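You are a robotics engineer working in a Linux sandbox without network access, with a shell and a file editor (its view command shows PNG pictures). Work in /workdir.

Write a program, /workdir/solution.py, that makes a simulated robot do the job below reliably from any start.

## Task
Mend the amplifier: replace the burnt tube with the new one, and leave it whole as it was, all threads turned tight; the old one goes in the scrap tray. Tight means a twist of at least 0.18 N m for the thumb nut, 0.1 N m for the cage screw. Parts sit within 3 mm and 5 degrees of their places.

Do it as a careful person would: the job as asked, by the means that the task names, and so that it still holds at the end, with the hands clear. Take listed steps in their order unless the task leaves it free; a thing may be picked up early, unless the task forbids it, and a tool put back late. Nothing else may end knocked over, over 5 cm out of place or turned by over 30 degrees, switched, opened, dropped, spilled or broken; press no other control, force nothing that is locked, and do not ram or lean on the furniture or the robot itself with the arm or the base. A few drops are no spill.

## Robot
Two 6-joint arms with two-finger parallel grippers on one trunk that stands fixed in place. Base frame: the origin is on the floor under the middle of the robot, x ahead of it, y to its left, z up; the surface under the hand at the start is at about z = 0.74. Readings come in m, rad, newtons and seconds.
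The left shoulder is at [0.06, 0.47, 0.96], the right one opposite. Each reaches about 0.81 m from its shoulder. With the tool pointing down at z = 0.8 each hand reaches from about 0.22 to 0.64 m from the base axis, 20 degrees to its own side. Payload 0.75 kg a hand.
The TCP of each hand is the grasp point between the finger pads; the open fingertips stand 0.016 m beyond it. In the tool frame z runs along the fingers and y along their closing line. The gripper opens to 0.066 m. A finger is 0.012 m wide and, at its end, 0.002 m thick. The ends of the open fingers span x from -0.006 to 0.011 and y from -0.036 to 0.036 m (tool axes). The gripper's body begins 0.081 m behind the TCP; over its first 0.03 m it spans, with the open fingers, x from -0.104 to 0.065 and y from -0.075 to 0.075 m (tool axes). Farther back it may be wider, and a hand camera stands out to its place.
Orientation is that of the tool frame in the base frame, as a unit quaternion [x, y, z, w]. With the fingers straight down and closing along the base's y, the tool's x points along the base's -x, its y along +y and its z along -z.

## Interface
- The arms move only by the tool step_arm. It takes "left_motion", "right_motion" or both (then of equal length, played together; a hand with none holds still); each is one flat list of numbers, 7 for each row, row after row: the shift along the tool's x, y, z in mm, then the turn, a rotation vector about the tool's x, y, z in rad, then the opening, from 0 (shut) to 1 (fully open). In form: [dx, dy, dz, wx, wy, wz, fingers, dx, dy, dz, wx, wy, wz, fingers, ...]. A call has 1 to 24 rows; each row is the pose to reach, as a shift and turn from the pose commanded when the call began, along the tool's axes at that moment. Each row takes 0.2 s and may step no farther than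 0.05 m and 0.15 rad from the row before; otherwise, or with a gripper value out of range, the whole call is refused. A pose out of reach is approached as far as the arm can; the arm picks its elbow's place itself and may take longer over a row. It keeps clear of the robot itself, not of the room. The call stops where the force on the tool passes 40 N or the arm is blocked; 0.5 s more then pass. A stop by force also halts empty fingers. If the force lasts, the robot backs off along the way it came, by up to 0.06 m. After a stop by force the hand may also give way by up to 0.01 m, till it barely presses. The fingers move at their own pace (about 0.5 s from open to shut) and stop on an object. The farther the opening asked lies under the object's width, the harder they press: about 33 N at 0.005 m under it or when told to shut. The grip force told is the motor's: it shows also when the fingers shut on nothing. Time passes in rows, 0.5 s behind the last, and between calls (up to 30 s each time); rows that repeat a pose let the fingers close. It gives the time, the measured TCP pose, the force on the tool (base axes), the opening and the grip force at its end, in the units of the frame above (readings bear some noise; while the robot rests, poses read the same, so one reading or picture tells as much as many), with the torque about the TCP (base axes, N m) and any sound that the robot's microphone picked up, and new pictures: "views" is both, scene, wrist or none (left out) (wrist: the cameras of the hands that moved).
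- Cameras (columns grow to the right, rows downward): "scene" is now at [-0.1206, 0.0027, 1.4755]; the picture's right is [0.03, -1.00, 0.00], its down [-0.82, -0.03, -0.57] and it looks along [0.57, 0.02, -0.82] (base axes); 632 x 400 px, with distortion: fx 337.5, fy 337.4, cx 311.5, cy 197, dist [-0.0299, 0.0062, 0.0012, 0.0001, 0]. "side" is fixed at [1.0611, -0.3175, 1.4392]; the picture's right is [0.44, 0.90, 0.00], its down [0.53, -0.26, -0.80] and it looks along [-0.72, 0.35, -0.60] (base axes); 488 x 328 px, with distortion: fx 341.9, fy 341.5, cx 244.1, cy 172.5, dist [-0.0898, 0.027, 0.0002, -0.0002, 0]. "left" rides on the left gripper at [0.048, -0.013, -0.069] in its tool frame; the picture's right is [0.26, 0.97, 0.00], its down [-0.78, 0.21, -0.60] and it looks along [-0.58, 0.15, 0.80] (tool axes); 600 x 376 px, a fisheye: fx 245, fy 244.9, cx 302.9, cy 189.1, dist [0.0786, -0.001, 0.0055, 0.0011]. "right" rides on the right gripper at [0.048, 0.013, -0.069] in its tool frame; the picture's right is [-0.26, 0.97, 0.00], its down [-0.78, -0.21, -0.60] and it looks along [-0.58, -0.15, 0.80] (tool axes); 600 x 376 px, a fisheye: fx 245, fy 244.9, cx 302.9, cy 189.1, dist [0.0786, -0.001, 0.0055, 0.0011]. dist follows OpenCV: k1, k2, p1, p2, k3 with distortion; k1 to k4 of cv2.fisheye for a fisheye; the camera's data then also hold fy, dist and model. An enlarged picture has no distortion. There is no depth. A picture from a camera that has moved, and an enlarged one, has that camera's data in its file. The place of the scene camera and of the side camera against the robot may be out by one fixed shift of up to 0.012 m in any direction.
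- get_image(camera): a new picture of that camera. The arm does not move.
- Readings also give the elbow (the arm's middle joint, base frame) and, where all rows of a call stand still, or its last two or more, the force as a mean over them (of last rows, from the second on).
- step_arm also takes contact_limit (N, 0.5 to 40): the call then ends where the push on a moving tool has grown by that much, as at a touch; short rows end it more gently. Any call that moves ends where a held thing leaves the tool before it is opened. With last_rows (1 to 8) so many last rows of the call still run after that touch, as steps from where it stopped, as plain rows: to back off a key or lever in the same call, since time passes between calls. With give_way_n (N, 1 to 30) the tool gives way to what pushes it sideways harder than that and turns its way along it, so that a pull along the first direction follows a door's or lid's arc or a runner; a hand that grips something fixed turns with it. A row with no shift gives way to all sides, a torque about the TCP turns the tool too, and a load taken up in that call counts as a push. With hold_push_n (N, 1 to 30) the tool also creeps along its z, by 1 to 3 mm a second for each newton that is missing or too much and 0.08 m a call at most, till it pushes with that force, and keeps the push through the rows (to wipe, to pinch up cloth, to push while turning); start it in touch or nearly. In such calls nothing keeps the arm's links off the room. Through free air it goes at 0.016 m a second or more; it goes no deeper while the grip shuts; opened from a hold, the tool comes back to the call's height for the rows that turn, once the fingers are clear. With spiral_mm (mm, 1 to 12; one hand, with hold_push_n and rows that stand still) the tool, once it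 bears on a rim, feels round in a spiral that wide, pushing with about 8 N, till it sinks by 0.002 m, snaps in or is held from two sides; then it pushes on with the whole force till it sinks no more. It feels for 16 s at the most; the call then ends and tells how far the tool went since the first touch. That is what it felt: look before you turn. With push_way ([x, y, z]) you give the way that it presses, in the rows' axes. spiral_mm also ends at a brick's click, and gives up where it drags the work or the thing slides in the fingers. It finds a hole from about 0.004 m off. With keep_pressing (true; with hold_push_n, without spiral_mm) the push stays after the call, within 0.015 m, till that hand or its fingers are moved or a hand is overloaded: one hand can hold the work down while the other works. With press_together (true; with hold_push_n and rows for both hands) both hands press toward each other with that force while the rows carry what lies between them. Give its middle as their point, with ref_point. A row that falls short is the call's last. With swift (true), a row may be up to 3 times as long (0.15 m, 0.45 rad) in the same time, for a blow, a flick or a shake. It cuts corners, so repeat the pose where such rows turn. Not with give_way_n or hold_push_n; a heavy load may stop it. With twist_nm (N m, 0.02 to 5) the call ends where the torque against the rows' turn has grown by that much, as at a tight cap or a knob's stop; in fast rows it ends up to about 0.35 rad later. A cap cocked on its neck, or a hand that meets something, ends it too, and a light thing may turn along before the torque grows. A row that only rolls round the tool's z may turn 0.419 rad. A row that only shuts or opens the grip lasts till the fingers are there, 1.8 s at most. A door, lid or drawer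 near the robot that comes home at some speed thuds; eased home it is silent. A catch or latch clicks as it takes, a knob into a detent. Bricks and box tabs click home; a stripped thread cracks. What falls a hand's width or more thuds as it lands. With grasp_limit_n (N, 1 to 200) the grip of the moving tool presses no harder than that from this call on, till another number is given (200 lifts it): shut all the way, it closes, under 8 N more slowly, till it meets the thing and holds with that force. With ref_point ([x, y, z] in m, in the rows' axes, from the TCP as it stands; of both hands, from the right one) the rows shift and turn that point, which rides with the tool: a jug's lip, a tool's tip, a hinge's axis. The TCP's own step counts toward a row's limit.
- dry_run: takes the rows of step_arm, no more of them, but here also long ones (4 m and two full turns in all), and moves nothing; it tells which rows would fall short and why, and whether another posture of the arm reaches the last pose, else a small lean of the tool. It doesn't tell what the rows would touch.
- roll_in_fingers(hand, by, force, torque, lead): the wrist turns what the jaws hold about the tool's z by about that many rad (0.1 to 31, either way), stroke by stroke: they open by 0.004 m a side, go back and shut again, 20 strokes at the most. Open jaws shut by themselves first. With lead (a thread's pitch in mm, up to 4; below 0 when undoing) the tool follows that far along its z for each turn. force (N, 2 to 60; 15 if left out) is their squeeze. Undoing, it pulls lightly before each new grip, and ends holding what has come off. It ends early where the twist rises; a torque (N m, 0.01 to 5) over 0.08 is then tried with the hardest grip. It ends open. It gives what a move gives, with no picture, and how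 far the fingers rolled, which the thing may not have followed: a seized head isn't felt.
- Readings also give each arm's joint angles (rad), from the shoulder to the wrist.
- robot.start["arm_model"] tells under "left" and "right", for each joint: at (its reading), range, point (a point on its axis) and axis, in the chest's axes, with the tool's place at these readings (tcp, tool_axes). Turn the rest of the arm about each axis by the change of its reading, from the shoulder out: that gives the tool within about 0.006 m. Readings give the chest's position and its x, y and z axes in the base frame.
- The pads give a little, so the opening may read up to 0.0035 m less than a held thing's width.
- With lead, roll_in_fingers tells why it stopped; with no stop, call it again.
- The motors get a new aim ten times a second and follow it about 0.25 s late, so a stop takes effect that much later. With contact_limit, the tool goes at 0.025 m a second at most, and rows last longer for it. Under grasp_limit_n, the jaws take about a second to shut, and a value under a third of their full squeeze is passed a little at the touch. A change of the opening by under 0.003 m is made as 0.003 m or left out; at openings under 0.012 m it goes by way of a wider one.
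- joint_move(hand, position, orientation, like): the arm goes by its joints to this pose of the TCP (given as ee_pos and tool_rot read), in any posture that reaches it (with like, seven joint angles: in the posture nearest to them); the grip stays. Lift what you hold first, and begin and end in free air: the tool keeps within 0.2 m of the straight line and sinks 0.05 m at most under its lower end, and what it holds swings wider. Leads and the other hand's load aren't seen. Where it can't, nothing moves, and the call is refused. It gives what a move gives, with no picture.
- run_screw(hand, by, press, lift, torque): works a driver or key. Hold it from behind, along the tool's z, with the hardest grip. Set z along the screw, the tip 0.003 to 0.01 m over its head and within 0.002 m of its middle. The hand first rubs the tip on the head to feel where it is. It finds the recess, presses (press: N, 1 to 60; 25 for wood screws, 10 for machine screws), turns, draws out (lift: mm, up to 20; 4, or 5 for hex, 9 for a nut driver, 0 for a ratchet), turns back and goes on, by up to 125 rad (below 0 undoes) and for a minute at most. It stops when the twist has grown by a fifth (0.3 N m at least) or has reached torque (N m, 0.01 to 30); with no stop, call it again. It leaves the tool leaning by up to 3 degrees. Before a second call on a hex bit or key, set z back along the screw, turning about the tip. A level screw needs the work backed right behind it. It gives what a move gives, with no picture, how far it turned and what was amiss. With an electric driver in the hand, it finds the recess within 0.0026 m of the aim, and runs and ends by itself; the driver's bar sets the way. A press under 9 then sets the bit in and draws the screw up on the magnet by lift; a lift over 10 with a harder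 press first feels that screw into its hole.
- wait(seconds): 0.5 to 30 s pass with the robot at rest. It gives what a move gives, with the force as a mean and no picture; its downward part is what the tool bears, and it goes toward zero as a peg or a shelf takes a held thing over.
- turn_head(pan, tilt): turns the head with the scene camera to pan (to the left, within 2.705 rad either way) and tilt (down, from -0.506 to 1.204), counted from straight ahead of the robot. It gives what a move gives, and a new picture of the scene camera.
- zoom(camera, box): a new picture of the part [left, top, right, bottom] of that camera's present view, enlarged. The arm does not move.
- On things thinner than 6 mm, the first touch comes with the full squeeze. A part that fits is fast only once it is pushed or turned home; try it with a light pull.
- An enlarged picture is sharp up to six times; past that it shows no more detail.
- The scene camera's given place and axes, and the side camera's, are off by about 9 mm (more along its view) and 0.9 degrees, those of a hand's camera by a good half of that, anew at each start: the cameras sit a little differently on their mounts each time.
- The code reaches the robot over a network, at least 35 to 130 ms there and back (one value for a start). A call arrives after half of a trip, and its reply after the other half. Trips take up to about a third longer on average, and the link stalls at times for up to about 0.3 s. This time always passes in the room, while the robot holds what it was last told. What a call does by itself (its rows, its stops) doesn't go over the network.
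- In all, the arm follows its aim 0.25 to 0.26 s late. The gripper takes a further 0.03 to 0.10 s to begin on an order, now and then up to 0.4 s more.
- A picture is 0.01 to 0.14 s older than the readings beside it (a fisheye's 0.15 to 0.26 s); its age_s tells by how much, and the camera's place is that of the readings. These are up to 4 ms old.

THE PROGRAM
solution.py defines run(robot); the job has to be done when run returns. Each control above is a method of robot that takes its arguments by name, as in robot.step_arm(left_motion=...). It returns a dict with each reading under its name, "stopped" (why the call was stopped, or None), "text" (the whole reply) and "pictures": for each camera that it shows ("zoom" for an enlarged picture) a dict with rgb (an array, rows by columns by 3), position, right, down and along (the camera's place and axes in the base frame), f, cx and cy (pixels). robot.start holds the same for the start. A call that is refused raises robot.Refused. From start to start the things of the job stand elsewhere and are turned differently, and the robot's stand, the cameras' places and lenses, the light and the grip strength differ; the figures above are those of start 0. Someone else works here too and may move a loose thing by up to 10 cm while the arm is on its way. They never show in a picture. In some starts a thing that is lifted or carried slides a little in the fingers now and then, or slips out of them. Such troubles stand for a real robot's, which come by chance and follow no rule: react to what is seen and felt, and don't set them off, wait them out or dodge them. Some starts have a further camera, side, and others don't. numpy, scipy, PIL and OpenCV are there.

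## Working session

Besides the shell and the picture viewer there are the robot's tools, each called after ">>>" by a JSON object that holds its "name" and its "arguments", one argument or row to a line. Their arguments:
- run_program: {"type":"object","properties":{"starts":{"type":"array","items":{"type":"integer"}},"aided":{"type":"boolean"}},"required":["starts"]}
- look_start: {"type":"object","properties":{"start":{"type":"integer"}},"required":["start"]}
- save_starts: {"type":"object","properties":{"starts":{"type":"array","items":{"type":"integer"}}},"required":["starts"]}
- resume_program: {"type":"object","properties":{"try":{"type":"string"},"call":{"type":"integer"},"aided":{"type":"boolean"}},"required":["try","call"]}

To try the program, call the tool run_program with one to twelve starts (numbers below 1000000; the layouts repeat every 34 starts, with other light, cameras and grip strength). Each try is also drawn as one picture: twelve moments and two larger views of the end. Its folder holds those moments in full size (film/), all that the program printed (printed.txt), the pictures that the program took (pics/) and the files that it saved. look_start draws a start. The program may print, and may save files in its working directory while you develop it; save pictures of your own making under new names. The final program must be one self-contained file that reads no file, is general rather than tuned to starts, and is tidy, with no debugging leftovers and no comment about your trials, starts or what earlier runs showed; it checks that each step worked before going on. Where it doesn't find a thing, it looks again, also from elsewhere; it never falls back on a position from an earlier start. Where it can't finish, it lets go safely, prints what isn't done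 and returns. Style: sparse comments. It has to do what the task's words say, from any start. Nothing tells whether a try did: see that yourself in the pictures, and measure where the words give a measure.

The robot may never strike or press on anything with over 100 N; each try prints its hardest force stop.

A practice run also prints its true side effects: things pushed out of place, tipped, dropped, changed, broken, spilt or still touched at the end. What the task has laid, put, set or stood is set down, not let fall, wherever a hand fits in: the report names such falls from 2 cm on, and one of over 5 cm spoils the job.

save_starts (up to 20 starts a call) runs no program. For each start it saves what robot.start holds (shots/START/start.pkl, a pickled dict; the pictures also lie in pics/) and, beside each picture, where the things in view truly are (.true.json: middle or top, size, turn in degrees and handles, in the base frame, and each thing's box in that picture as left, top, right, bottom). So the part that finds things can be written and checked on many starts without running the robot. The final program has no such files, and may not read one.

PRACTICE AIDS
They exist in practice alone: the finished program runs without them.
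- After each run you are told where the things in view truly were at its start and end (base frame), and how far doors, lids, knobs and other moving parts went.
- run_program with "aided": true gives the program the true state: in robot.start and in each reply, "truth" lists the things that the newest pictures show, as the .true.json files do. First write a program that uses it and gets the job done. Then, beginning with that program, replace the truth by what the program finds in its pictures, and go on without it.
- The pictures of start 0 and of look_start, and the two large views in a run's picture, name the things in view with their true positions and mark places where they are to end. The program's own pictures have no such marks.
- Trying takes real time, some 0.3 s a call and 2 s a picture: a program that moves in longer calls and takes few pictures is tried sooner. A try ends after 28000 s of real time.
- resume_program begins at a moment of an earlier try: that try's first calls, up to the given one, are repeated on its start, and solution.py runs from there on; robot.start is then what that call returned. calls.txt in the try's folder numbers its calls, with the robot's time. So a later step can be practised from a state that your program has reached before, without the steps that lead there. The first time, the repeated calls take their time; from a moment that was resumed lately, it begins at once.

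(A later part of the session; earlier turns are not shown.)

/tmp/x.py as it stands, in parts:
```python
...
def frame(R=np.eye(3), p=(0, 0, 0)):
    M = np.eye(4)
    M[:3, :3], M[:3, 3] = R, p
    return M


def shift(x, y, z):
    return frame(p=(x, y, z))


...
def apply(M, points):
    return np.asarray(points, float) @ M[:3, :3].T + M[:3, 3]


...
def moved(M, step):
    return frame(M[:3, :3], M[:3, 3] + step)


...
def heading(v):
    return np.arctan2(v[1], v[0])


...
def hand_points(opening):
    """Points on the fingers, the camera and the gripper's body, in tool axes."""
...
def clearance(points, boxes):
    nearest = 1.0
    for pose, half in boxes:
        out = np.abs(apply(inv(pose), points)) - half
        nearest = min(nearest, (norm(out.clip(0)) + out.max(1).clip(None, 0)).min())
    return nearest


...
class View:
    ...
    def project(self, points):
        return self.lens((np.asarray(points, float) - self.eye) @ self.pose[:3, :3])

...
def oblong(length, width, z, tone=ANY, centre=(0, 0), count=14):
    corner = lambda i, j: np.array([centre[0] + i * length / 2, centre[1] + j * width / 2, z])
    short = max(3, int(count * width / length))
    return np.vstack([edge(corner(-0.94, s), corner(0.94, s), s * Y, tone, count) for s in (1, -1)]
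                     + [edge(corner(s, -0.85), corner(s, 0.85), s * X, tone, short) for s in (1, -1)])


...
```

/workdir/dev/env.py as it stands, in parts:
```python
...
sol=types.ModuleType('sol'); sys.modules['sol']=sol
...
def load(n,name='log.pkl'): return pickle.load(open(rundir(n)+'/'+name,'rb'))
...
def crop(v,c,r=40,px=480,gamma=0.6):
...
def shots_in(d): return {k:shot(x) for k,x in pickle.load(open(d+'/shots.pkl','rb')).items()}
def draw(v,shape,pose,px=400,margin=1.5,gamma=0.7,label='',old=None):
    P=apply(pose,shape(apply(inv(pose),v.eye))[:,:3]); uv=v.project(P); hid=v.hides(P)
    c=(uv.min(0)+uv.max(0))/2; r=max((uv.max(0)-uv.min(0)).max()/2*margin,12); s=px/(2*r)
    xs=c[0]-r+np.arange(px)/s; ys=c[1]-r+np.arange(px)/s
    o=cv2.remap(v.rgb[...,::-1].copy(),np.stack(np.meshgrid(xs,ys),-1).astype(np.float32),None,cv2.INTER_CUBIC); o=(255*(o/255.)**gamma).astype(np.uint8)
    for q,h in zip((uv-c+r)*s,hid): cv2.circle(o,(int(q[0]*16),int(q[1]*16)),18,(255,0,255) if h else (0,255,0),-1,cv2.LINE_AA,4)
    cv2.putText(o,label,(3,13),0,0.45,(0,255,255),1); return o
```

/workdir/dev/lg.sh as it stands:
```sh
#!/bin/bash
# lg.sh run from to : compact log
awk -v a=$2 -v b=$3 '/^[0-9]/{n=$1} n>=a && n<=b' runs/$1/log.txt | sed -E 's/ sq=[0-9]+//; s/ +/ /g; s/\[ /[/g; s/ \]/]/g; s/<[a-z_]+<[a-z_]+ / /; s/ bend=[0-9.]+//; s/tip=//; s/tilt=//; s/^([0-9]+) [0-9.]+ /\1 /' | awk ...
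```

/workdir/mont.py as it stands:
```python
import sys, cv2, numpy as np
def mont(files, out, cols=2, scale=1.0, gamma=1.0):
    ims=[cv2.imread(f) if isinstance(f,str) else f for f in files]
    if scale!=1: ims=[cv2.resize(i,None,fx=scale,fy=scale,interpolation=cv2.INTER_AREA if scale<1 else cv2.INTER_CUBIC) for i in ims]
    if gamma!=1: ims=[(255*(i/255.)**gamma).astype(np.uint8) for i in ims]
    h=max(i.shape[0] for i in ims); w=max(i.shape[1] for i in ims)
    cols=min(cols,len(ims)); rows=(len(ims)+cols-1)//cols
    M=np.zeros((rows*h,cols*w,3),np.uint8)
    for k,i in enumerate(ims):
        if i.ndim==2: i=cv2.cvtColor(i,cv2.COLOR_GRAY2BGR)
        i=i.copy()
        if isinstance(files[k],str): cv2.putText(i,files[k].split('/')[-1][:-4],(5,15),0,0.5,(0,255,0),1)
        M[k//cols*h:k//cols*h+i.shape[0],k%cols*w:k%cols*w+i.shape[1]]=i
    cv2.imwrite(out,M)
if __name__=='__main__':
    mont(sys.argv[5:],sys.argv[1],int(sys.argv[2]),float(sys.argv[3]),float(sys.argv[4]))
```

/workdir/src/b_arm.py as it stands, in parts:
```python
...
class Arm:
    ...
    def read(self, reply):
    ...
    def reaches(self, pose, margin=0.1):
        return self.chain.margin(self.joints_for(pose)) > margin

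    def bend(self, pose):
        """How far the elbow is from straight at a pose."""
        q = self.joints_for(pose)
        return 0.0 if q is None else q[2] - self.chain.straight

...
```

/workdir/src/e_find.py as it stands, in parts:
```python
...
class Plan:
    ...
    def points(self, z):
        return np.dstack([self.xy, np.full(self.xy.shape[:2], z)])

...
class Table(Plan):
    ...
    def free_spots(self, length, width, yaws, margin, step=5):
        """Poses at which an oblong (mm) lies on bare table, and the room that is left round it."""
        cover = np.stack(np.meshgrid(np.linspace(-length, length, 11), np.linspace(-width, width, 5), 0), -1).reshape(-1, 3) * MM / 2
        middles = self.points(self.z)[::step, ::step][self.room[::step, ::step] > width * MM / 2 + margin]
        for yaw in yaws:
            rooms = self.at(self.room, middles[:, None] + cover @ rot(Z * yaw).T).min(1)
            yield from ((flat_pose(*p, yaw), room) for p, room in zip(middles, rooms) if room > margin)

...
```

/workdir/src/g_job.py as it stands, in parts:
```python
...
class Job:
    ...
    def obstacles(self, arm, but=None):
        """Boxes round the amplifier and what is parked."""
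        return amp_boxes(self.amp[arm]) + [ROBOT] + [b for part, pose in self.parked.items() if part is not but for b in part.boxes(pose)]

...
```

```bash
cd /workdir && cat solution.py | head -40; grep -nE '^# (heads|rises|=====|TROUBLE|head |snap)' runs/078_start321/log.txt | cut -c1-190 | head -70
```

```text
exec(open('/workdir/dev/drv.py').read())
def tr(job,tag):
    amp=job.amp[job.left]; r=job.cell.call('get_image',camera='scene'); T=[t for t in r.get('truth') or [] if 'cage' in t['name']]
    print(tag,[t['tilt'] for t in T],end='; '); note('truth',[(t['centre'],t['tilt']) for t in T]); return T
_su=sol.Thread.stand_up
def su(self,roll):
    _su(self,roll); tr(BOT.job,'st')
sol.Thread.stand_up=su
def cycle(job):
    for k in range(4):
        note('===== cycle',k)
        if not job.attempt('off',lambda: job.take_off(CAGE)): return
        n=BOT.n
        if not job.attempt('on',job.cage_on): return
        T=tr(job,f'down ({BOT.n-n} calls)')
        for post in (0,1):
            s=[t for t in T if 'screw' in t['name'] and (apply(inv(job.amp[job.left]),t['centre'])[0]>0)==post]
            if s and s[0]['tilt']>8:
                th=job.thread_of(post); th.arm.let_go(0.03,0.03)
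def run(robot):
    full(robot,until='u1'); job=BOT.job
    try: cycle(job)
    except Exception as e: print('FAILED',repr(e),[f'{f.name}:{f.lineno}' for f in traceback.extract_tb(e.__traceback__)[1:]]); tr(job,'end')
    pickle.dump(SHOTS,open('shots.pkl','wb')); pickle.dump(FITS,open('fits.pkl','wb'))
1:# ===== cal
65:# ===== amp
78:# ===== u0
93:# head [0. 0. 0.]
153:# ===== u1
168:# head [0. 0. 0.]
268:# ===== cycle 0
283:# heads 1.58 [0.79 0.79] [[0.2, -1.6, 13.2], [0.2, -1.8, 13.3]] [ 0.  -0.5 -0. ]
284:# rises [13.2113 13.3259]
318:# heads 1.49 [0.74 0.74] [[-0.1, -6.3, 144.1], [-0.5, -6.9, 148.2]] [ 1.1  0.2 -0.1]
324:# heads 1.59 [0.79 0.79] [[1.4, -6.9, 37.4], [0.2, -7.1, 39.3]] [ 0.5 -0.  -0.2]
336:# heads 1.6 [0.8 0.8] [[1.8, -0.6, 16.3], [0.5, -1.1, 18.8]] [0.7 0.4 0.1]
340:# heads 1.6 [0.79 0.8 ] [[1.4, -0.1, 10.9], [0.3, -1.2, 13.9]] [0.8 0.5 0.2]
346:# heads 1.6 [0.8  0.81] [[0.4, -0.4, 18.5], [-1.1, 0.8, 17.7]] [-0.2  0.2 -0.4]
350:# heads 1.6 [0.8 0.8] [[-0.1, -1.2, 12.8], [-1.6, -0.0, 11.9]] [-0.2  0.2 -0.3]
362:# heads 1.59 [0.79 0.79] [[1.0, 1.2, 19.0], [-0.2, 0.2, 19.3]] [ 0.1 -0.   0.1]
366:# heads 1.59 [0.79 0.8 ] [[1.3, 1.8, 15.4], [0.0, 0.7, 15.8]] [ 0.1 -0.1  0.2]
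372:# heads 1.6 [0.8 0.8] [[0.5, -0.4, 17.9], [-0.8, -0.0, 18.1]] [ 0.1  0.  -0.2]
376:# heads 1.59 [0.79 0.8 ] [[0.6, -0.5, 13.1], [-0.9, -0.1, 12.8]] [-0.1 -0.1 -0.3]
380:# heads 1.6 [0.8 0.8] [[0.1, -1.2, 9.8], [-1.1, -0.9, 9.6]] [-0.1 -0.  -0.2]
384:# heads 1.46 [0.21 0.81] [[2.7, -1.2, 0.3], [0.0, 5.9, 0.5]] [ 0.1 -0.4 -0.2]
390:# ===== cycle 1
404:# heads 1.57 [0.78 0.79] [[0.6, -0.5, 9.9], [0.9, -0.1, 14.4]] [ 1.2 -0.2  0. ]
405:# rises [ 9.8699 14.4308]
437:# heads 1.47 [0.74 0.74] [[2.4, -8.4, 144.6], [3.8, -9.0, 148.9]] [1.1 0.2 0.2]
443:# heads 1.59 [0.79 0.8 ] [[1.4, -8.4, 37.2], [2.1, -7.9, 39.1]] [0.5 0.1 0. ]
455:# heads 1.57 [0.78 0.8 ] [[-1.7, 0.3, 17.3], [-0.8, -0.2, 19.1]] [0.5 0.2 0. ]
459:# heads 1.58 [0.79 0.8 ] [[-2.0, 0.5, 12.7], [-1.3, -0.3, 14.2]] [0.4 0.1 0.1]
467:# heads 1.58 [0.79 0.79] [[0.6, -0.4, 16.3], [1.6, -0.4, 17.6]] [ 0.3  0.1 -0.1]
471:# heads 1.6 [0.8 0.8] [[0.0, -1.3, 11.1], [0.9, -1.4, 11.9]] [ 0.2  0.  -0. ]
477:# heads 1.6 [0.79 0.8 ] [[-1.1, 0.5, 17.1], [-0.1, 0.7, 18.1]] [ 0.3  0.1 -0.1]
481:# heads 1.59 [0.79 0.8 ] [[-0.5, 1.1, 13.0], [0.2, 1.6, 13.4]] [ 0.1 -0.  -0.2]
495:# heads 1.6 [0.79 0.8 ] [[0.6, 0.1, 17.7], [1.6, 0.2, 18.7]] [ 0.3  0.2 -0.2]
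499:# heads 1.6 [0.8 0.8] [[0.2, -0.2, 12.6], [1.1, -0.3, 12.9]] [ 0.1  0.  -0. ]
503:# heads 1.6 [0.79 0.8 ] [[0.0, 1.0, 8.6], [0.7, 0.8, 9.3]] [0.2 0.1 0. ]
507:# heads 0.72 [0.48 0.81] [[-0.6, 0.6, -0.6], [-0.1, 5.3, 0.9]] [ 0.1 -0.6 -0.1]
527:# head None
568:# head None
609:# head None
650:# head None
701:# head None
```

```bash
cd /workdir && sed -n 496,514p runs/078_start321/log.txt | cut -c1-210; ls runs/078_start321/pics | tail -40 | tr '\n' ' '
```

```text
343 584.6 l lower<line_up_cage<cage_on n=3 tip=[455.8 101.4 942.4] tilt=[ -0.2 -27.5] q6=-1.129 bend=1.16 w=13.6 sq=32 F=[-1.   0.7  0.8] 
344 584.6 zoom zoom<end_view<see_cage 
345 584.6 zoom zoom<front_view<see_cage 
# heads 1.6 [0.8 0.8] [[0.2, -0.2, 12.6], [1.1, -0.3, 12.9]] [ 0.1  0.  -0. ]
346 586.3 l lower<line_up_cage<cage_on n=3 tip=[457.2 101.4 938.9] tilt=[ -0.1 -27.6] q6=-1.135 bend=1.16 w=13.6 sq=33 F=[ 2.  -0.9  2.2] 
347 586.3 zoom zoom<end_view<see_cage 
348 586.3 zoom zoom<front_view<see_cage 
# heads 1.6 [0.79 0.8 ] [[0.0, 1.0, 8.6], [0.7, 0.8, 9.3]] [0.2 0.1 0. ]
349 588.5 l lower<cage_on<attempt n=6 tip=[456.8 101.3 930.1] tilt=[ -0.  -27.8] q6=-1.150 bend=1.19 w=13.6 sq=33 F=[ 5.9 -1.6  9.4] 
350 588.5 zoom zoom<end_view<see_cage 
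351 588.5 zoom zoom<front_view<see_cage 
# heads 0.72 [0.48 0.81] [[-0.6, 0.6, -0.6], [-0.1, 5.3, 0.9]] [ 0.1 -0.6 -0.1]
352 590.5 l set_grip<let_go<cage_on n=1 tip=[457.  100.3 929.8] tilt=[  0.  -28.2] q6=-1.152 bend=1.19 w=33.6 sq=0 F=[ 5.4 -3.2  5.7] 
353 591.9 l go<let_go<cage_on n=4 tip=[457.8 100.6 965.6] tilt=[  0.4 -28.5] q6=-1.108 bend=1.12 w=33.6 sq=0 F=[-0.9 -0.2 -9.6] 
354 595.3 r go<travel<rest n=14 tip=[ 300.6 -378.4 1044. ] tilt=[-0.   0.1] q6=-0.213 bend=1.71 w=66.0 sq=0 F=[10.3  4.9  3.1] 
355 595.3 get_image  
# truth [([0.459, 0.11, 0.873], 0), ([0.455, 0.217, 0.923], 52), ([0.459, 0.002, 0.922], 0)]
356 596.5 r go<travel<rest n=1 tip=[ 300.  -379.8 1043.9] tilt=[ 0.1 -0.1] q6=-0.209 bend=1.72 w=66.0 sq=0 F=[9.8 4.2 3.1] 
357 597.5 l set_grip<thread_of n=1 tip=[458.9 100.  968.9] tilt=[  0.8 -28.8] q6=-1.108 bend=1.12 w=39.6 sq=0 F=[13.8 -9.1 -0.4] 
427_scene.json 427_scene.png 431_zoom.json 431_zoom.png 433_zoom.json 433_zoom.png 435_zoom.json 435_zoom.png 446_scene.json 446_scene.png 457_scene.json 457_scene.png 461_zoom.json 461_zoom.png 463_zoom.json 463_zoom.png 465_zoom.json 465_zoom.png 476_scene.json 476_scene.png 487_scene.json 487_scene.png 491_zoom.json 491_zoom.png 493_zoom.json 493_zoom.png 495_zoom.json 495_zoom.png 511_scene.json 511_scene.png 522_scene.json 522_scene.png 526_zoom.json 526_zoom.png 528_zoom.json 528_zoom.png 530_zoom.json 530_zoom.png 531_scene.json 531_scene.png 
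```

```bash
cd /workdir && cat > dev/t_a.py <<'EOF'
exec(open('/workdir/dev/env.py').read())
d='runs/078_start321'
F=pickle.load(open(d+'/fits.pkl','rb')); S=shots_in(d)
fs=[f for f in F if f['name']=='cage_face_shape' and len(f['views'])==2]
ims=[]
for f in fs[-3:]:
    v=S[f['views'][1]]; c=apply(f['pose'],[-0.108,0,-0.005]); ims.append(crop(v,v.project(c),55,400))
for f in fs[-3:]:
    v=S[f['views'][1]]; c=apply(f['pose'],[0.108,0,-0.005]); ims.append(crop(v,v.project(c),55,400))
cv2.imwrite('v/a.png',np.vstack([np.hstack(ims[:3]),np.hstack(ims[3:])]))
EOF
rm -f v/a.png; python dev/t_a.py
```

```text
(no output)
```

View /workdir/v/a.png

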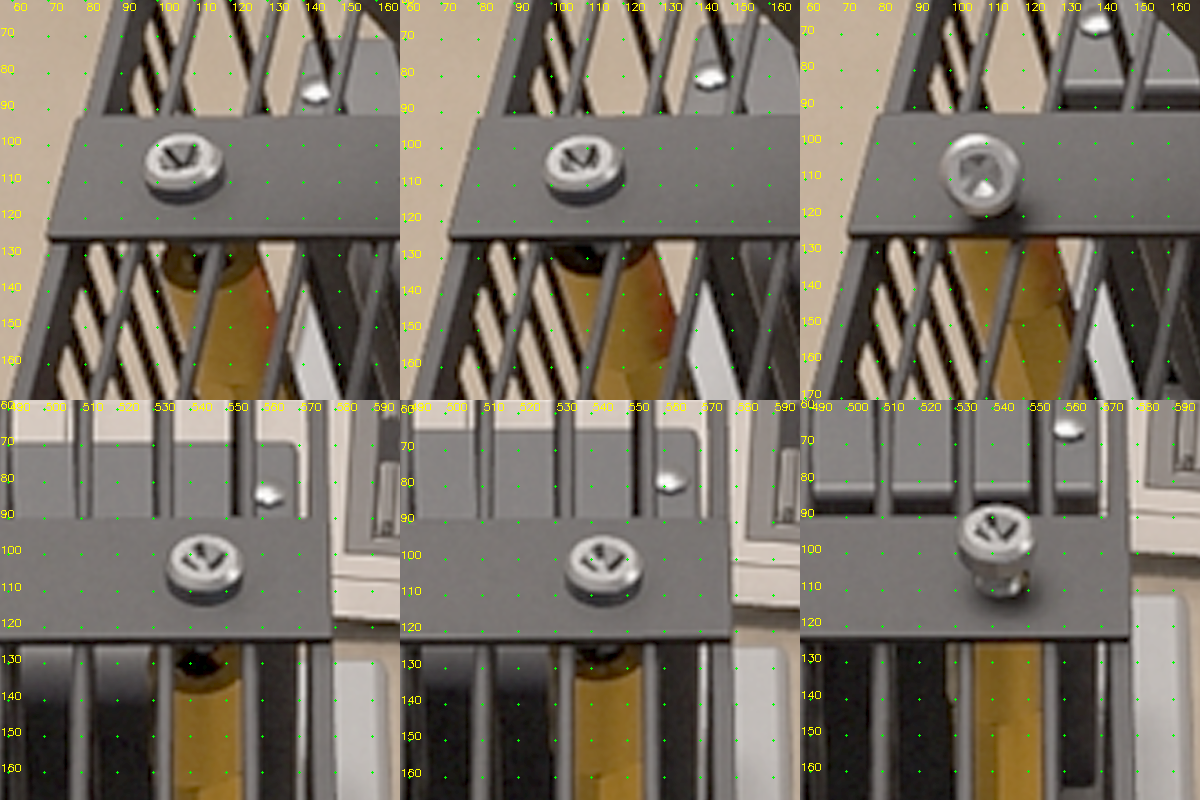

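```bash
cd /workdir && for r in 078_start320 078_start317; do echo $r; n=$(grep -n 'TROUBLE.*slipped' runs/$r/log.txt | head -1 | cut -d: -f1); sed -n "$((n-9)),${n}p" runs/$r/log.txt | cut -c1-260; done; grep -c 'slipped' runs/0[5-7]*/printed.txt | grep -v ':0'
```

```text
078_start320
340 588.6 l set_grip<grasp<fetch n=1 tip=[416.5 405.  977. ] tilt=[-0.9  0.2] q6=-2.085 bend=1.55 w=29.6 sq=0 F=[-6.6  1.9 -1.9] 
341 594.1 l go<travel<grasp n=24 tip=[421.4 407.8 977.1] tilt=[26.8 15. ] q6=0.640 bend=1.92 w=29.6 sq=0 F=[12.5 -4.4  1. ] 
342 596.2 l go<travel<grasp n=7 tip=[421.3 406.3 909.2] tilt=[31.7 13.8] q6=1.354 bend=2.13 w=29.6 sq=0 F=[-0.3 -2.9  6.7] 
343 598.0 l place<hover<grasp n=6 tip=[421.6 408.2 897.7] tilt=[31.4 14. ] q6=1.401 bend=2.14 w=29.6 sq=0 F=[ 0.1 -2.   7.1] 
#   miss [1.1 0.2 1.5] bias [ 1.4 -0.1  3.2]
344 599.8 l lower<grasp<fetch n=6 tip=[421.9 407.5 872.9] tilt=[31.8 13.7] q6=1.557 bend=2.18 w=29.6 sq=0 F=[ 0.1 -2.4  6.5] 
345 600.8 l set_grip<grasp<fetch n=1 tip=[421.5 407.8 871.9] tilt=[31.6 13.8] q6=1.559 bend=2.18 w=13.7 sq=33 F=[-4.9  0.2  3.1] 
346 603.6 l go<cage_on<attempt n=11 tip=[ 423.8  407.3 1068.1] tilt=[31.2 14.4] q6=0.867 bend=1.74 w=13.7 sq=33 F=[  2.8  -1.3 -12.2] 
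347 609.4 l go<cage_on<attempt n=24 tip=[ 447.2  111.9 1078.3] tilt=[  1.1 -34.9] q6=-1.210 bend=1.01 w=0.0 sq=26 F=[ 5.1 -3.3  3.5] heard: thud, thud, thud, thud | stopped in row 24 (left hand): the held thing left the tool; the commanded pose is now the meas
# TROUBLE something has slipped out of the left hand Lost ['cage_on:423', 'go:292', 'drive:281', 'play:366']
078_start317
664 1101.7 l place<hover<grasp n=7 tip=[484.4 346.8 899.8] tilt=[41.9  0.2] q6=1.810 bend=2.08 w=29.7 sq=0 F=[ 1.2 -2.2  4.5] 
#   miss [ 0.8 -1.5  1.4] bias [-3.2  2.2  0.3]
665 1103.7 l place<hover<grasp n=7 tip=[483.9 346.6 901.1] tilt=[42.   0.4] q6=1.799 bend=2.08 w=29.7 sq=0 F=[ 2.  -2.3  4.4] 
#   miss [ 1.3 -1.3  0.1] bias [-2.4  1.3  0.4]
666 1105.7 l place<hover<grasp n=7 tip=[485.4 345.7 902.6] tilt=[41.9  0.4] q6=1.758 bend=2.07 w=29.7 sq=0 F=[ 1.4 -0.6  3.6] 
#   miss [-0.2 -0.5 -1.4] bias [-2.4  1.1 -0.6]
667 1107.5 l lower<grasp<fetch n=6 tip=[485.1 344.7 874.1] tilt=[42.5 -0. ] q6=2.177 bend=2.11 w=29.7 sq=0 F=[ 1.5 -1.4  5.4] 
668 1108.5 l set_grip<grasp<fetch n=1 tip=[485.2 344.9 873.9] tilt=[42.5 -0. ] q6=2.180 bend=2.11 w=13.6 sq=33 F=[-0.5 -1.2  5.5] 
669 1110.8 l go<cage_on<attempt n=13 tip=[490.8 345.3 953.1] tilt=[46.3  5.8] q6=1.795 bend=2.04 w=0.0 sq=26 F=[-0.4  0.2  2. ] stopped in row 6 (left hand): the held thing left the tool; the commanded pose is now the measured one
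# TROUBLE something has slipped out of the left hand Lost ['cage_on:422', 'go:292', 'drive:281', 'play:366']
runs/054_start123/printed.txt:1
runs/059_start123/printed.txt:3
runs/065_start219/printed.txt:1
runs/065_start263/printed.txt:2
runs/065_start299/printed.txt:1
runs/069_start218/printed.txt:1
runs/078_start317/printed.txt:1
runs/078_start320/printed.txt:1
```

```bash
cd /workdir && for r in runs/078_start31* runs/078_start320; do echo $r; grep -E '^# (heads|rises|truth)' $r/log.txt | python3 -c "
import sys,re
for l in sys.stdin:
    if 'heads' in l:
        m=re.search(r'(\[\[.*\]\])',l); a=eval(m[1])
        if min(a[0][2],a[1][2])<14.5: print(' ',re.search(r'\[.*?\]',l)[0],a)
    elif 'rises' in l: print(l.strip())
    else: print(re.findall(r', (\d+)\)',l))
"; done | cut -c1-100 | head -90
```

```text
runs/078_start310
  [0.83 0.77] [[0.4, 0.9, 12.6], [0.6, -0.0, 13.0]]
# rises [12.612  13.0042]
  [0.83 0.79] [[1.5, -0.2, 11.3], [0.9, 0.2, 13.6]]
  [0.84 0.74] [[-1.3, -0.7, 12.9], [-1.2, 0.3, 11.7]]
  [0.84 0.78] [[-0.1, -1.2, 13.7], [-0.1, -0.7, 12.3]]
  [0.83 0.78] [[-0.0, -1.2, 8.7], [-0.2, -0.6, 7.8]]
  [0.86 0.16] [[1.0, 4.5, 0.5], [-1.7, -0.7, -0.3]]
['0', '0', '0']
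  [0.84 0.78] [[-0.1, 1.0, 9.4], [0.1, 0.3, 13.3]]
# rises [ 9.3755 13.2213]
  [0.83 0.78] [[-0.1, -1.2, 12.6], [-0.2, 0.2, 12.5]]
  [0.83 0.78] [[-0.6, -0.6, 12.9], [-0.6, -0.6, 13.2]]
  [0.82 0.75] [[-0.3, -0.9, 8.4], [-0.5, -0.4, 8.7]]
  [0.85 0.17] [[1.2, 5.1, -0.3], [-1.5, -0.2, -0.7]]
['0', '0', '0']
  [0.84 0.78] [[0.1, 1.0, 10.2], [0.3, -0.2, 14.7]]
# rises [10.1521 14.683 ]
  [0.83 0.78] [[1.4, 0.8, 12.4], [1.1, 1.1, 12.9]]
  [0.83 0.78] [[0.8, -0.7, 13.3], [0.8, -0.6, 13.5]]
  [0.84 0.77] [[-0.5, -0.8, 8.0], [0.1, -0.6, 8.4]]
  [0.85 0.16] [[1.1, 4.7, 0.1], [-4.4, -3.0, -0.2]]
['0', '0', '0']
  [0.84 0.78] [[0.3, 0.7, 10.2], [-0.1, 0.2, 14.7]]
# rises [10.1859 14.6122]
  [0.83 0.8 ] [[0.8, 0.4, 11.9], [0.0, 0.7, 12.6]]
  [0.83 0.78] [[-0.1, -0.9, 8.4], [0.1, 0.1, 8.8]]
  [0.85 0.09] [[1.1, 4.6, 0.4], [-0.4, -0.3, -0.4]]
['0', '0', '0']
runs/078_start317
  [0.81 0.81] [[0.3, -0.3, 12.3], [0.3, -0.1, 12.4]]
# rises [12.315  12.4019]
  [0.8  0.81] [[0.4, -0.9, 11.3], [-1.8, -1.2, 13.2]]
  [0.82 0.82] [[1.7, 0.7, 14.0], [-0.3, 0.6, 14.6]]
  [0.82 0.81] [[0.5, -0.4, 12.9], [-1.6, -0.4, 12.3]]
  [0.82 0.82] [[1.6, 0.7, 12.5], [-0.4, 1.6, 12.9]]
  [0.82 0.82] [[0.1, 0.7, 10.4], [-1.8, -0.8, 11.4]]
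  [0.81 0.82] [[1.4, -0.9, 11.9], [1.1, 1.1, 12.6]]
  [0.82 0.82] [[0.7, -0.6, 10.6], [0.4, 0.1, 10.8]]
  [0.81 0.65] [[-0.6, 5.2, 0.4], [1.8, 5.8, 0.4]]
['0', '0', '0']
  [0.81 0.81] [[0.2, 0.2, 5.8], [0.0, -0.0, 6.1]]
# rises [5.8215 6.0943]
  [0.82 0.81] [[0.1, -0.1, 13.8], [0.6, -0.2, 12.4]]
# rises [13.8186 12.4409]
  [0.83 0.81] [[-0.6, 0.9, 11.7], [-0.5, 2.5, 14.0]]
  [0.82 0.81] [[0.1, 0.3, 13.2], [0.3, -0.1, 14.0]]
  [0.82 0.82] [[0.3, 0.1, 9.5], [0.3, 0.1, 10.5]]
  [0.82 0.64] [[-0.7, 4.1, 1.6], [1.5, 5.4, 0.5]]
['0', '0', '0']
  [0.81 0.81] [[0.1, -0.6, 6.3], [-0.2, -0.5, 7.3]]
# rises [6.2841 7.3286]
['0', '18', '62']
['0', '0', '63']
['0', '0', '58']
['0', '0', '58']
['0', '0', '53']
['0', '0', '43']
['0', '0', '0']
['0', '0', '0']
  [0.82 0.81] [[0.5, 0.6, 13.6], [0.8, 0.5, 12.2]]
# rises [13.6233 12.1618]
  [0.82 0.82] [[0.0, -0.1, 11.6], [-0.4, 0.2, 14.9]]
  [0.81 0.82] [[0.5, 1.1, 13.4], [-0.1, 1.1, 14.2]]
  [0.82 0.81] [[-1.3, 0.2, 10.5], [-1.8, -0.6, 10.9]]
  [0.82 0.81] [[0.9, -2.1, 13.6], [0.9, -1.2, 13.4]]
  [0.82 0.81] [[-0.1, 1.1, 13.4], [-0.1, -0.1, 14.3]]
  [0.83 0.82] [[-0.2, -0.8, 8.2], [-0.6, -0.2, 8.4]]
  [0.82 0.8 ] [[-0.4, 2.8, 2.9], [0.5, 1.5, 4.0]]
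  [0.83 0.63] [[-0.7, 5.4, 0.2], [1.7, 4.8, 0.2]]
['0', '0', '0']
  [0.81 0.81] [[0.2, -0.5, 6.4], [0.2, -0.1, 7.0]]
# rises [6.4045 6.9555]
['0', '0', '58']
['0', '0', '58']
['0', '0', '58']
['0', '0', '54']
['0', '0', '52']
['0', '0', '47']
['0', '0', '59']
['0', '0', '58']
  [0.82 0.25] [[-0.0, -0.2, 11.8], [-0.1, 3.1, 11.9]]
# rises [11.7978 11.882 ]
  [0.82 0.23] [[-0.6, 0.3, 14.1], [-1.2, 1.9, 16.7]]
  [0.82 0.32] [[-0.6, 0.4, 13.6], [1.4, -0.8, 14.4]]
  [0.81 0.23] [[-0.7, 0.8, 10.4], [-1.4, 0.8, 11.7]]
  [0.82 0.29] [[-0.0, 0.8, 13.2], [1.6, -1.6, 12.9]]
  [0.83 0.32] [[0.5, 0.7, 10.1], [2.3, -1.7, 11.1]]
  [0.82 0.23] [[1.9, 1.3, 14.2], [1.0, 1.2, 14.7]]
  [0.81 0.23] [[0.6, 0.1, 13.9], [-0.3, 0.2, 14.0]]
```

```bash
cd /workdir && ls runs/065_start201/*.pkl | tr '\n' ' ' && cat > dev/t_park.py <<'EOF'
exec(open('/workdir/dev/drv.py').read())
class FakeBot:
    pass
def loadck(path):
    class U(pickle.Unpickler):
        def persistent_load(s,i): return FakeBot() if i=='bot' else next(p for p in vars(sol).values() if isinstance(p,sol.Part) and p.name==i[5:])
    return U(open(path,'rb')).load()
if __name__=='__main__':
    ims=[]
    for d in sys.argv[1:]:
        job=loadck(_g.glob(f'runs/{d}/ck_*nutoff.pkl')[0]); t=job.tables[job.left]
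        im=np.dstack([np.nan_to_num(t.bright,nan=-2)*100+150]*3).clip(0,255).astype(np.uint8); im[t.room==0,2]=200; im=cv2.resize(im,None,fx=2,fy=2,interpolation=cv2.INTER_NEAREST)
        px=lambda p: tuple(int(v) for v in ((p[:2]-t.origin)/t.pitch*2)[::-1])
        for part,M in job.parked.items(): cv2.polylines(im,[np.array([px(p) for p in apply(M,np.array([(1,1,0),(1,-1,0),(-1,-1,0),(-1,1,0)])*part.size*MM/2)])],True,(0,255,0),2)
        cv2.circle(im,px(job.left.chain.points[1]),6,(255,0,0),-1)
        ims.append(im[::-1,::-1])
    cv2.imwrite('v/a.png',np.vstack(ims))
EOF
rm -f v/a.png; python dev/t_park.py 065_start201 065_start219
```

```text
runs/065_start201/ck_179.6_u0.pkl runs/065_start201/ck_275.9_u1.pkl runs/065_start201/ck_310.9_cageoff.pkl runs/065_start201/ck_417.4_nutoff.pkl runs/065_start201/ck_74.6_cal.pkl runs/065_start201/ck_77.5_amp.pkl runs/065_start201/fits.pkl runs/065_start201/shots.pkl 
```

View /workdir/v/a.png

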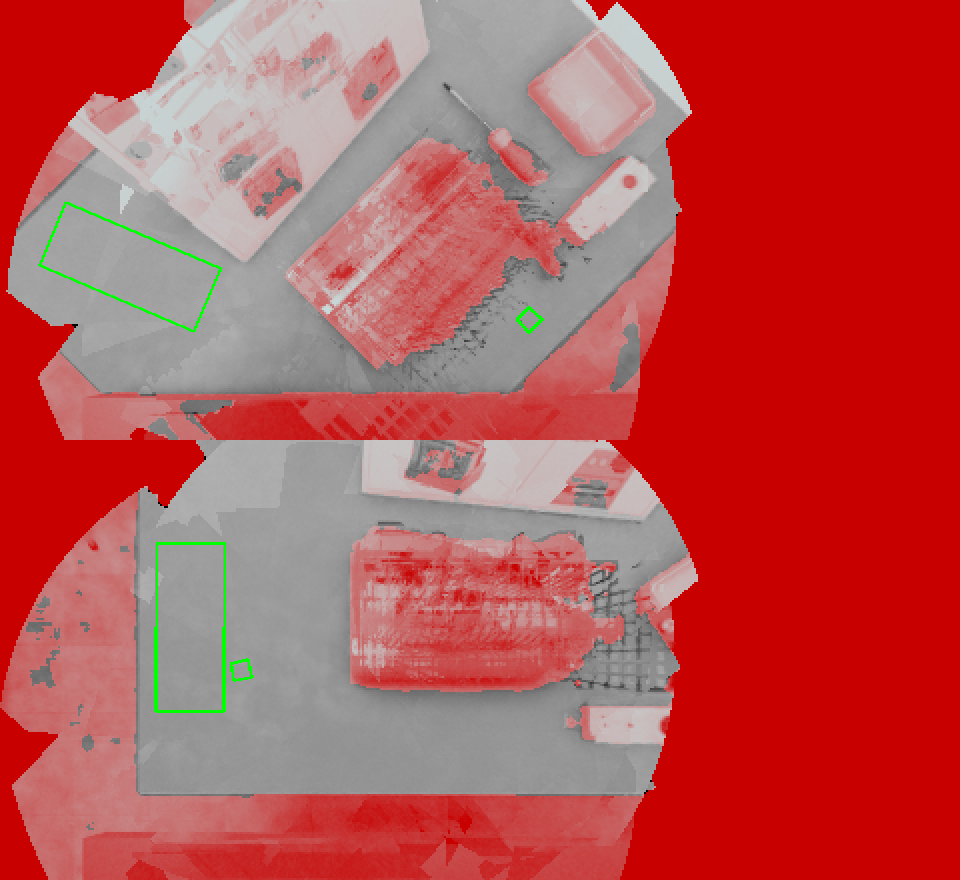

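```bash
cd /workdir && grep -c dry_run runs/065_start201/log.txt; grep dry_run runs/065_start201/log.txt | cut -c1-230 | sed -n '1,3p;40,42p'; cat > dev/t_park2.py <<'EOF'
exec(open('/workdir/dev/t_park.py').read().split("if __name__")[0])
job=loadck(_g.glob('runs/065_start201/ck_*nutoff.pkl')[0]); arm=job.left; bar=job.deck@STUD
grips = [shift(0, 0, -0.010) @ frame(rot(-Y * lean) @ DOWN) @ shift(-2 * MM, 0, -TIP) for lean in np.arange(0, 0.6, 0.02)]
grip = next((g for g in grips if arm.bend(moved(bar @ g, Z * 0.045)) > 0.5), grips[-1]); held=inv(grip); part=BAR
boxes=job.obstacles(arm); hand=hand_points(part.grip+0.012); rim = oblong(*part.size[:2], 0, count=6)[:, :3]
amp=job.amp[arm]; res={}
for pose,room in job.tables[arm].free_spots(*part.size[:2], heading(amp[:, 0]) + np.radians(range(-90,90,22)), 0.008):
    pose=moved(pose,Z*part.origin); g=pose@inv(held)
    k=(all(arm.reaches(moved(g, Z * up)) for up in (0, 0.14)), bool(clearance(apply(g, hand), boxes) > 0.015), bool(clearance(apply(pose, rim), boxes) > 0.02))
    res.setdefault(k,[]).append([*pose[:2,3],heading(pose[:,0])-heading(amp[:,0]),room])
for k,v in res.items(): print(k,len(v),np.min(v,0),np.max(v,0))
print(np.array(res[True,True,True]).round(2)[::3])
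EOF
python dev/t_park2.py
```

```text
12
151 293.7 dry_run allowed<parking<park every row is in reach
201 404.5 dry_run allowed<parking<park every row is in reach
217 432.4 dry_run allowed<parking<park left hand would fall short: row 11 (row 11: the arm would meet the robot's body; short by 0.015 m and 0.0 rad; no clear posture reaches the last pose from here; it does with the tool turned b
(True, False, True) 168 [ 0.205   0.03   -1.5708  0.0083] [0.565  0.615  1.501  0.0568]
(True, False, False) 1503 [ 0.205  -0.06   -1.5708  0.008 ] [0.535  0.72   1.501  0.0938]
(False, False, True) 163 [ 0.205   0.075  -1.5708  0.0088] [0.625  0.6    1.501  0.0542]
(False, False, False) 196 [ 0.22    0.15   -1.5708  0.0098] [0.58   0.705  1.501  0.0801]
(False, True, True) 337 [ 0.325  -0.165  -1.5708  0.0081] [0.73   0.135  1.501  0.0502]
(True, True, False) 4 [ 0.265  -0.06   -0.4189  0.0082] [ 0.295   0.03   -0.0349  0.0196]
(False, True, False) 6 [ 0.295  -0.09   -0.4189  0.009 ] [ 0.31   -0.06    0.3491  0.0188]Traceback (most recent call last):
  File "/workdir/dev/t_park2.py", line 12, in <module>
    print(np.array(res[True,True,True]).round(2)[::3])
                   ~~~^^^^^^^^^^^^^^^^
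KeyError: (True, True, True)
```

```bash
cd /workdir && bash dev/lg.sh 065_start181 352 376 | cut -c1-200; grep -n 'TROUBLE' runs/065_start263/log.txt | cut -c1-200
```

```text
352 l roll n=7 [281.5 179.4 926.2] [-0.1 0.3] q6=-0.009 w=65.8 F=[3.8 -3.5 5.] 
353 get_image look 
354 l roll n=7 [280.4 179.4 925.4] [-0.2 0.4] q6=2.091 w=65.8 F=[-0.5 -0.7 2.2] 
355 get_image look 
# fit124 nut_shape v=3 at [280.1 179.3 740.] moved [-0.8 0.4 0.] [0. 0. 0.] merit 0.78
# fit125 nut_shape v=3 at [280.1 179.3 740.] moved [0.1 -0.7 0.] [0. 0. 0.] merit 0.78
# fit126 nut_shape v=3 at [347.9 328.2 740.] moved [1.9 4.2 0.] [0. 0. 0.] merit 0.23
# fit127 nut_shape v=3 at [347.2 361.9 740.] moved [1.2 1.9 0.] [0. 0. 0.] merit 0.22
# fit128 nut_shape v=3 at [349.1 299.8 740.] moved [0.1 -3.2 0.] [0. 0. 0.] merit 0.24
356 l set_grip n=1 [280.7 179.7 925.3] [-0.1 0.5] q6=2.099 w=42.9 F=[-0.4 2.7 -0.5] 
357 l go n=24 [281. 177.7 978.7] [-1.6 -6.4] q6=-0.361 w=42.9 F=[8.6 -11.7 2.6] 
358 l go n=10 [280.2 177.8 775.9] [-1.7 -7.7] q6=-0.841 w=42.9 F=[4.1 -3.2 5.7] 
359 l place n=6 [279.9 177. 760.7] [-1. -8.6] q6=-0.867 w=42.9 F=[2.1 -3.6 6.3]  miss [0.3 -0.6 0.7] bias [0.1 -0.2 0.3]
360 l lower n=4 [280. 177.4 743.7] [-0.2 -9.9] q6=-0.925 w=42.9 F=[2.5 -4.2 6.1] 
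361 l set_grip n=1 [280.3 177.4 743.6] [-0. -10.] q6=-0.925 w=25.2 F=[3.1 -4.2 8.3] 
362 l go n=24 [410.5 -15.2 961.5] [5.7 -8.3] q6=-0.003 w=25.2 F=[-16.2 23.7 -8.8] 
363 l go n=3 [410.8 -15.2 934.7] [5.5 -7.8] q6=-0.003 w=25.2 F=[22.2 -30.9 4.5] 
364 zoom zoom 
# fit129 nut_shape v=1 at [409. -12.4 934.6] moved [-1.3 1.9 2.5] [0. 0. 0.] merit 0.49
# fit130 nut_shape v=1 at [408. -10.9 935.8] moved [-2.3 3.4 3.7] [3. 2.1 0.] merit 0.64
365 l place n=7 [412.3 -19.7 906.8] [7.6 -11.3] q6=-0.005 w=25.2 F=[-1. 0.7 3.9]  miss [0.7 0.3 -1.1] bias [0.3 0.1 -0.6]
366 l lower n=7 [415.8 -22. 900.3] [8.3 -12.3] q6=-0.005 w=25.2 F=[11.1 -15.6 15.1] 
367 l feel_in n=2 [417.6 -24.4 894.4] [9.1 -13.] q6=-0.004 w=25.2 F=[-9.8 12.9 -3.9] the left tool went since the first touch: [0.0019, -0.0023, -0.0059] | stopped in row
368 l set_grip n=1 [417.2 -24.7 894.4] [8.9 -13.1] q6=-0.004 w=35.1 F=[1. -2.2 0.7] 
369 wait 
# ===== nuttight
370 l set_grip n=1 [417.3 -24.6 894.4] [8.9 -13.1] q6=-0.004 w=35.1 F=[0.8 -2.9 1.1] 
371 l go n=2 [419.1 -26.8 919.7] [9.8 -14.3] q6=-0.004 w=35.1 F=[-1.8 2.4 -8.] 
372 joint_move anchor 
373 l place n=14 [409.7 -15.7 894.4] [5.8 -7.9] q6=2.900 w=35.1 F=[2.9 -3.8 6.4]  miss [0.4 1. -2.2] bias [0.5 0.6 -2.6]
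374 l set_grip n=1 [409.5 -15.4 893.4] [5.7 -7.8] q6=2.902 w=5.2 F=[-7.4 10.3 2.1] 
375 l set_grip n=1 [409.7 -15.1 893.5] [5.7 -7.8] q6=2.902 w=35.4 F=[0.4 0.4 -1.] 
376 l place n=7 [410.6 -14.6 891.4] [5.9 -8.1] q6=2.897 w=35.4 F=[3.5 -5.7 6.1]  miss [-0.5 -0.2 0.8] bias [0.3 0.6 -2.2]
555:# TROUBLE the fingers did not get hold Trouble ['bar_on:416', 'put_over_stud:299', 'obtain:212', 'fetch:272', 'grasp:168']
781:# TROUBLE the cage does not go down on its pins Trouble ['cage_on:370']
817:# TROUBLE the cage does not go down on its pins Trouble ['cage_on:370']
819:# TROUBLE something has slipped out of the left hand Lost ['back_off:807', 'go:288', 'drive:277', 'play:362']
926:# TROUBLE the cage does not go down on its pins Trouble ['cage_on:370']
948:# TROUBLE the cage does not go down on its pins Trouble ['cage_on:370']
951:# TROUBLE stopped in row 4 (left hand): the force on the tool passed its limit at 40 N (the readings are from after the stop) Trouble ['empty_hands:811', 'park:177', 'go:288', 'drive:285']
955:# TROUBLE stopped in row 6 (left hand): the force on the tool passed its limit at 40 N (the readings are from after the stop) Trouble ['empty_hands:811', 'park:177', 'go:288', 'drive:285']
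960:# TROUBLE something has slipped out of the left hand Lost ['empty_hands:811', 'park:178', 'travel:299', 'go:288', 'drive:277', 'play:362']
```

```bash
cd /workdir && grep -E 'fit[0-9]+ (nut|bar)_shape v=1 ' runs/065_start181/log.txt | awk '{print $2,$3,$6,$7,$8,$NF}' | tr '\n' ';'; cat > dev/t_a.py <<'EOF'
exec(open('/workdir/dev/env.py').read())
d='runs/065_start181'
F=pickle.load(open(d+'/fits.pkl','rb')); S=shots_in(d)
fs=[(i,f) for i,f in enumerate(F) if f['name']=='nut_shape' and len(f['views'])==1 and f['shifts'][2]>0]
ims=[]
for i,f in fs[:3]:
    v=S[f['views'][0]]; ims.append(draw(v,nut_shape,f['pose'],400,1.9,label=f"{i} {f['merit']:.2f}"))
    print(i,(inv(v.tool)@f['guess'])[:3,3]*1000,(inv(v.tool)@f['pose'])[:3,3]*1000,np.degrees((inv(v.tool)@f['pose'])[:2,2]))
cv2.imwrite('v/a.png',np.hstack(ims))
EOF
rm -f v/a.png; python dev/t_a.py
```

```text
fit17 nut_shape [409.3 -13.8 885.5] 0.74;fit18 nut_shape [410.9 -15. 885.5] 0.68;fit19 nut_shape [409.3 -15.6 885.5] 0.75;fit20 nut_shape [409. -14.3 887.3] 0.87;fit21 nut_shape [410. -14.2 887.3] 0.81;fit22 nut_shape [409.9 -15. 887.3] 0.80;fit23 nut_shape [410.1 -15.1 892.5] 0.80;fit24 bar_shape [409.6 -14.9 886. 0.34;fit122 bar_shape [410.6 -14. 935.8] 0.36;fit123 bar_shape [410.6 -13.6 936.2] 0.43;fit129 nut_shape [409. -12.4 934.6] 0.49;fit130 nut_shape [408. -10.9 935.8] 0.64;23 [ 1.2813  1.0034 17.9622] [ 0.3571  1.075  17.1267] [-9.9352  0.0354]
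129 [ 1.5313  0.0723 18.5793] [ 3.3609  0.0704 15.7346] [-10.0043   0.0209]
130 [ 1.5313  0.0723 18.5793] [ 4.9205  0.0687 14.2104] [-13.5681   0.0253]
```

View /workdir/v/a.png

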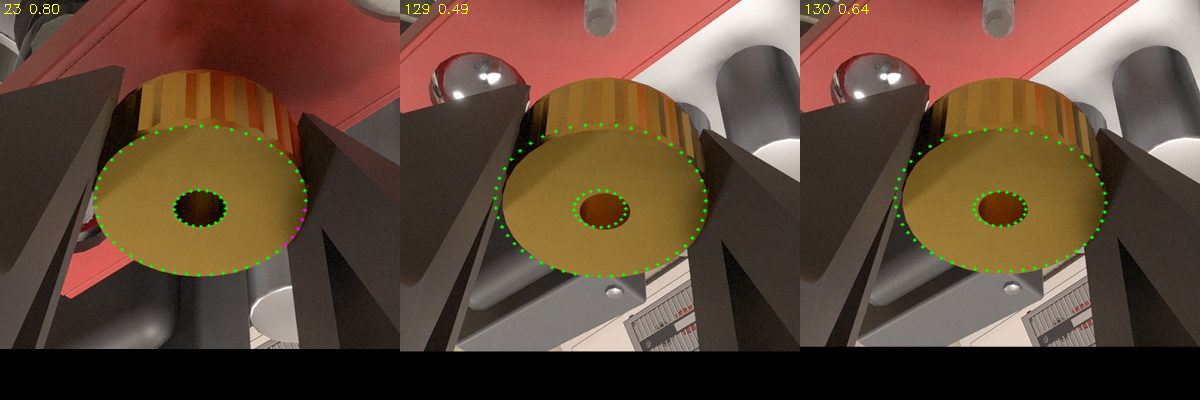

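```bash
cd /workdir && sed -n 535,585p runs/065_start263/log.txt | grep -v 'miss\|get_image\|roll<' | sed -E 's/ sq=[0-9]+//; s/ +/ /g; s/ bend=[0-9.]+//; s/F=.*\]//' | cut -c1-150; grep -n 'baroff' -A22 runs/065_start263/log.txt | grep 'let_go' | cut -c1-150 | head -2
```

```text
340 613.6 l set_grip<look_about<find_part n=1 tip=[408.5 170.4 920.3] tilt=[ 0.4 -3. ] q6=2.121 w=66.0  
341 617.0 l go<travel<look_about n=14 tip=[279.8 362. 929.8] tilt=[-0.2 0.4] q6=2.099 w=66.0  
# fit116 bar_shape v=3 at [278.2 360.6 752. ] moved [-1.5 -0.3 0. ] [ 0. 0. -0.1] merit 0.53
# fit117 bar_shape v=3 at [278.3 360.7 752. ] moved [1.3 0.7 0. ] [0. 0. 1.7] merit 0.53
# fit118 bar_shape v=3 at [352.5 488.4 752. ] moved [-2.5 2.4 0. ] [0. 0. 1.2] merit 0.05
# fit119 bar_shape v=3 at [555.2 465.8 752. ] moved [-0.8 9.8 0. ] [0. 0. 0.7] merit 0.08
# fit120 bar_shape v=3 at [586.6 490. 752. ] moved [-2.4 -2. 0. ] [ 0. 0. -1.3] merit 0.04
347 622.7 l set_grip<grasp<fetch n=1 tip=[278.9 362.2 927. ] tilt=[-0.5 0.3] q6=-2.101 w=53.0  
348 627.5 l go<travel<grasp n=21 tip=[277.6 361.2 776.5] tilt=[-2.8 1.5] q6=-0.760 w=53.0  
349 629.2 l place<hover<grasp n=6 tip=[277.6 361.6 761.4] tilt=[-1.6 0.9] q6=-0.760 w=53.0  
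350 630.6 l lower<grasp<fetch n=4 tip=[278.2 361.5 743. ] tilt=[-0.1 0.2] q6=-0.757 w=53.0  
351 631.8 l set_grip<grasp<fetch n=1 tip=[277.9 361.7 742.5] tilt=[-0.1 0.2] q6=-0.757 w=0.0  
352 632.8 l set_grip<let_go<grasp n=1 tip=[277.5 361.8 742.5] tilt=[-0.1 0.2] q6=-0.757 w=52.7  
353 633.9 l go<let_go<grasp n=3 tip=[276.3 362.4 774.4] tilt=[-2.7 1.3] q6=-0.771 w=52.7  
# TROUBLE the fingers did not get hold Trouble ['bar_on:416', 'put_over_stud:299', 'obtain:212', 'fetch:272', 'grasp:168']
354 634.9 l set_grip<back_off<attempt n=1 tip=[277.1 362.4 775.8] tilt=[-2.9 1.5] q6=-0.763 w=64.8  
355 636.3 l go<back_off<attempt n=4 tip=[277.4 361.7 815.3] tilt=[-3.2 1.5] q6=-0.770 w=64.8  
356 637.0 l set_grip<look_about<find_part n=1 tip=[277.5 361.7 815.8] tilt=[-3.2 1.5] q6=-0.770 w=64.8  
357 642.0 l go<travel<look_about n=22 tip=[277.9 361. 929. ] tilt=[-0.2 0.2] q6=-2.106 w=64.8  
# fit121 bar_shape v=3 at [274.4 359. 752. ] moved [-3.9 -1.6 0. ] [ 0. 0. -0.] merit 0.20
# fit122 bar_shape v=3 at [301.5 292.8 752. ] moved [ 0.5 -1.2 0. ] [ 0. 0. -2.3] merit 0.58
# fit123 bar_shape v=3 at [350.9 489.9 752. ] moved [-1.1 0.9 0. ] [ 0. 0. -1.3] merit 0.05
# fit124 bar_shape v=3 at [553.7 454.5 752. ] moved [-2.3 -1.5 0. ] [0. 0. 1.6] merit 0.06
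# fit125 bar_shape v=3 at [504.9 454. 752. ] moved [-0.1 -2. 0. ] [ 0. 0. -1.1] merit 0.06
363 647.5 l set_grip<look_about<find_part n=1 tip=[277.1 361.8 926.8] tilt=[-0.5 0.5] q6=2.095 w=64.8  
364 649.9 l go<travel<look_about n=9 tip=[300.5 293.2 929.4] tilt=[-0. 0.1] q6=2.099 w=64.8  
# fit126 bar_shape v=3 at [301. 291.7 752. ] moved [-0.5 -1.1 0. ] [ 0. 0. -0.6] merit 0.52
# fit127 bar_shape v=3 at [301.1 291.6 752. ] moved [0.1 0.6 0. ] [ 0. 0. -2.9] merit 0.52
# fit128 bar_shape v=3 at [353.3 489.8 752. ] moved [-1.7 -2.2 0. ] [0. 0. 0.9] merit 0.04
# fit129 bar_shape v=3 at [399. 539.8 752. ] moved [ 2. -6.2 0. ] [0. 0. 3.7] merit 0.06
# fit130 bar_shape v=3 at [432.8 452.8 752. ] moved [-0.2 -0.2 0. ] [0. 0. 0.3] merit 0.03
370 655.4 l set_grip<grasp<fetch n=1 tip=[299.5 292.7 926.3] tilt=[-0.7 0.1] q6=-2.108 w=52.7  
371 660.8 l go<travel<grasp n=24 tip=[299.3 293. 977.7] tilt=[-1.8 1.4] q6=0.396 w=52.7  
372 666.1 l go<travel<grasp n=24 tip=[299.8 291.7 806.4] tilt=[-2.5 1.9] q6=2.561 w=52.7  
373 666.9 l go<travel<grasp n=1 tip=[299.7 293.1 777.2] tilt=[-2.4 2.1] q6=2.562 w=52.7  
```

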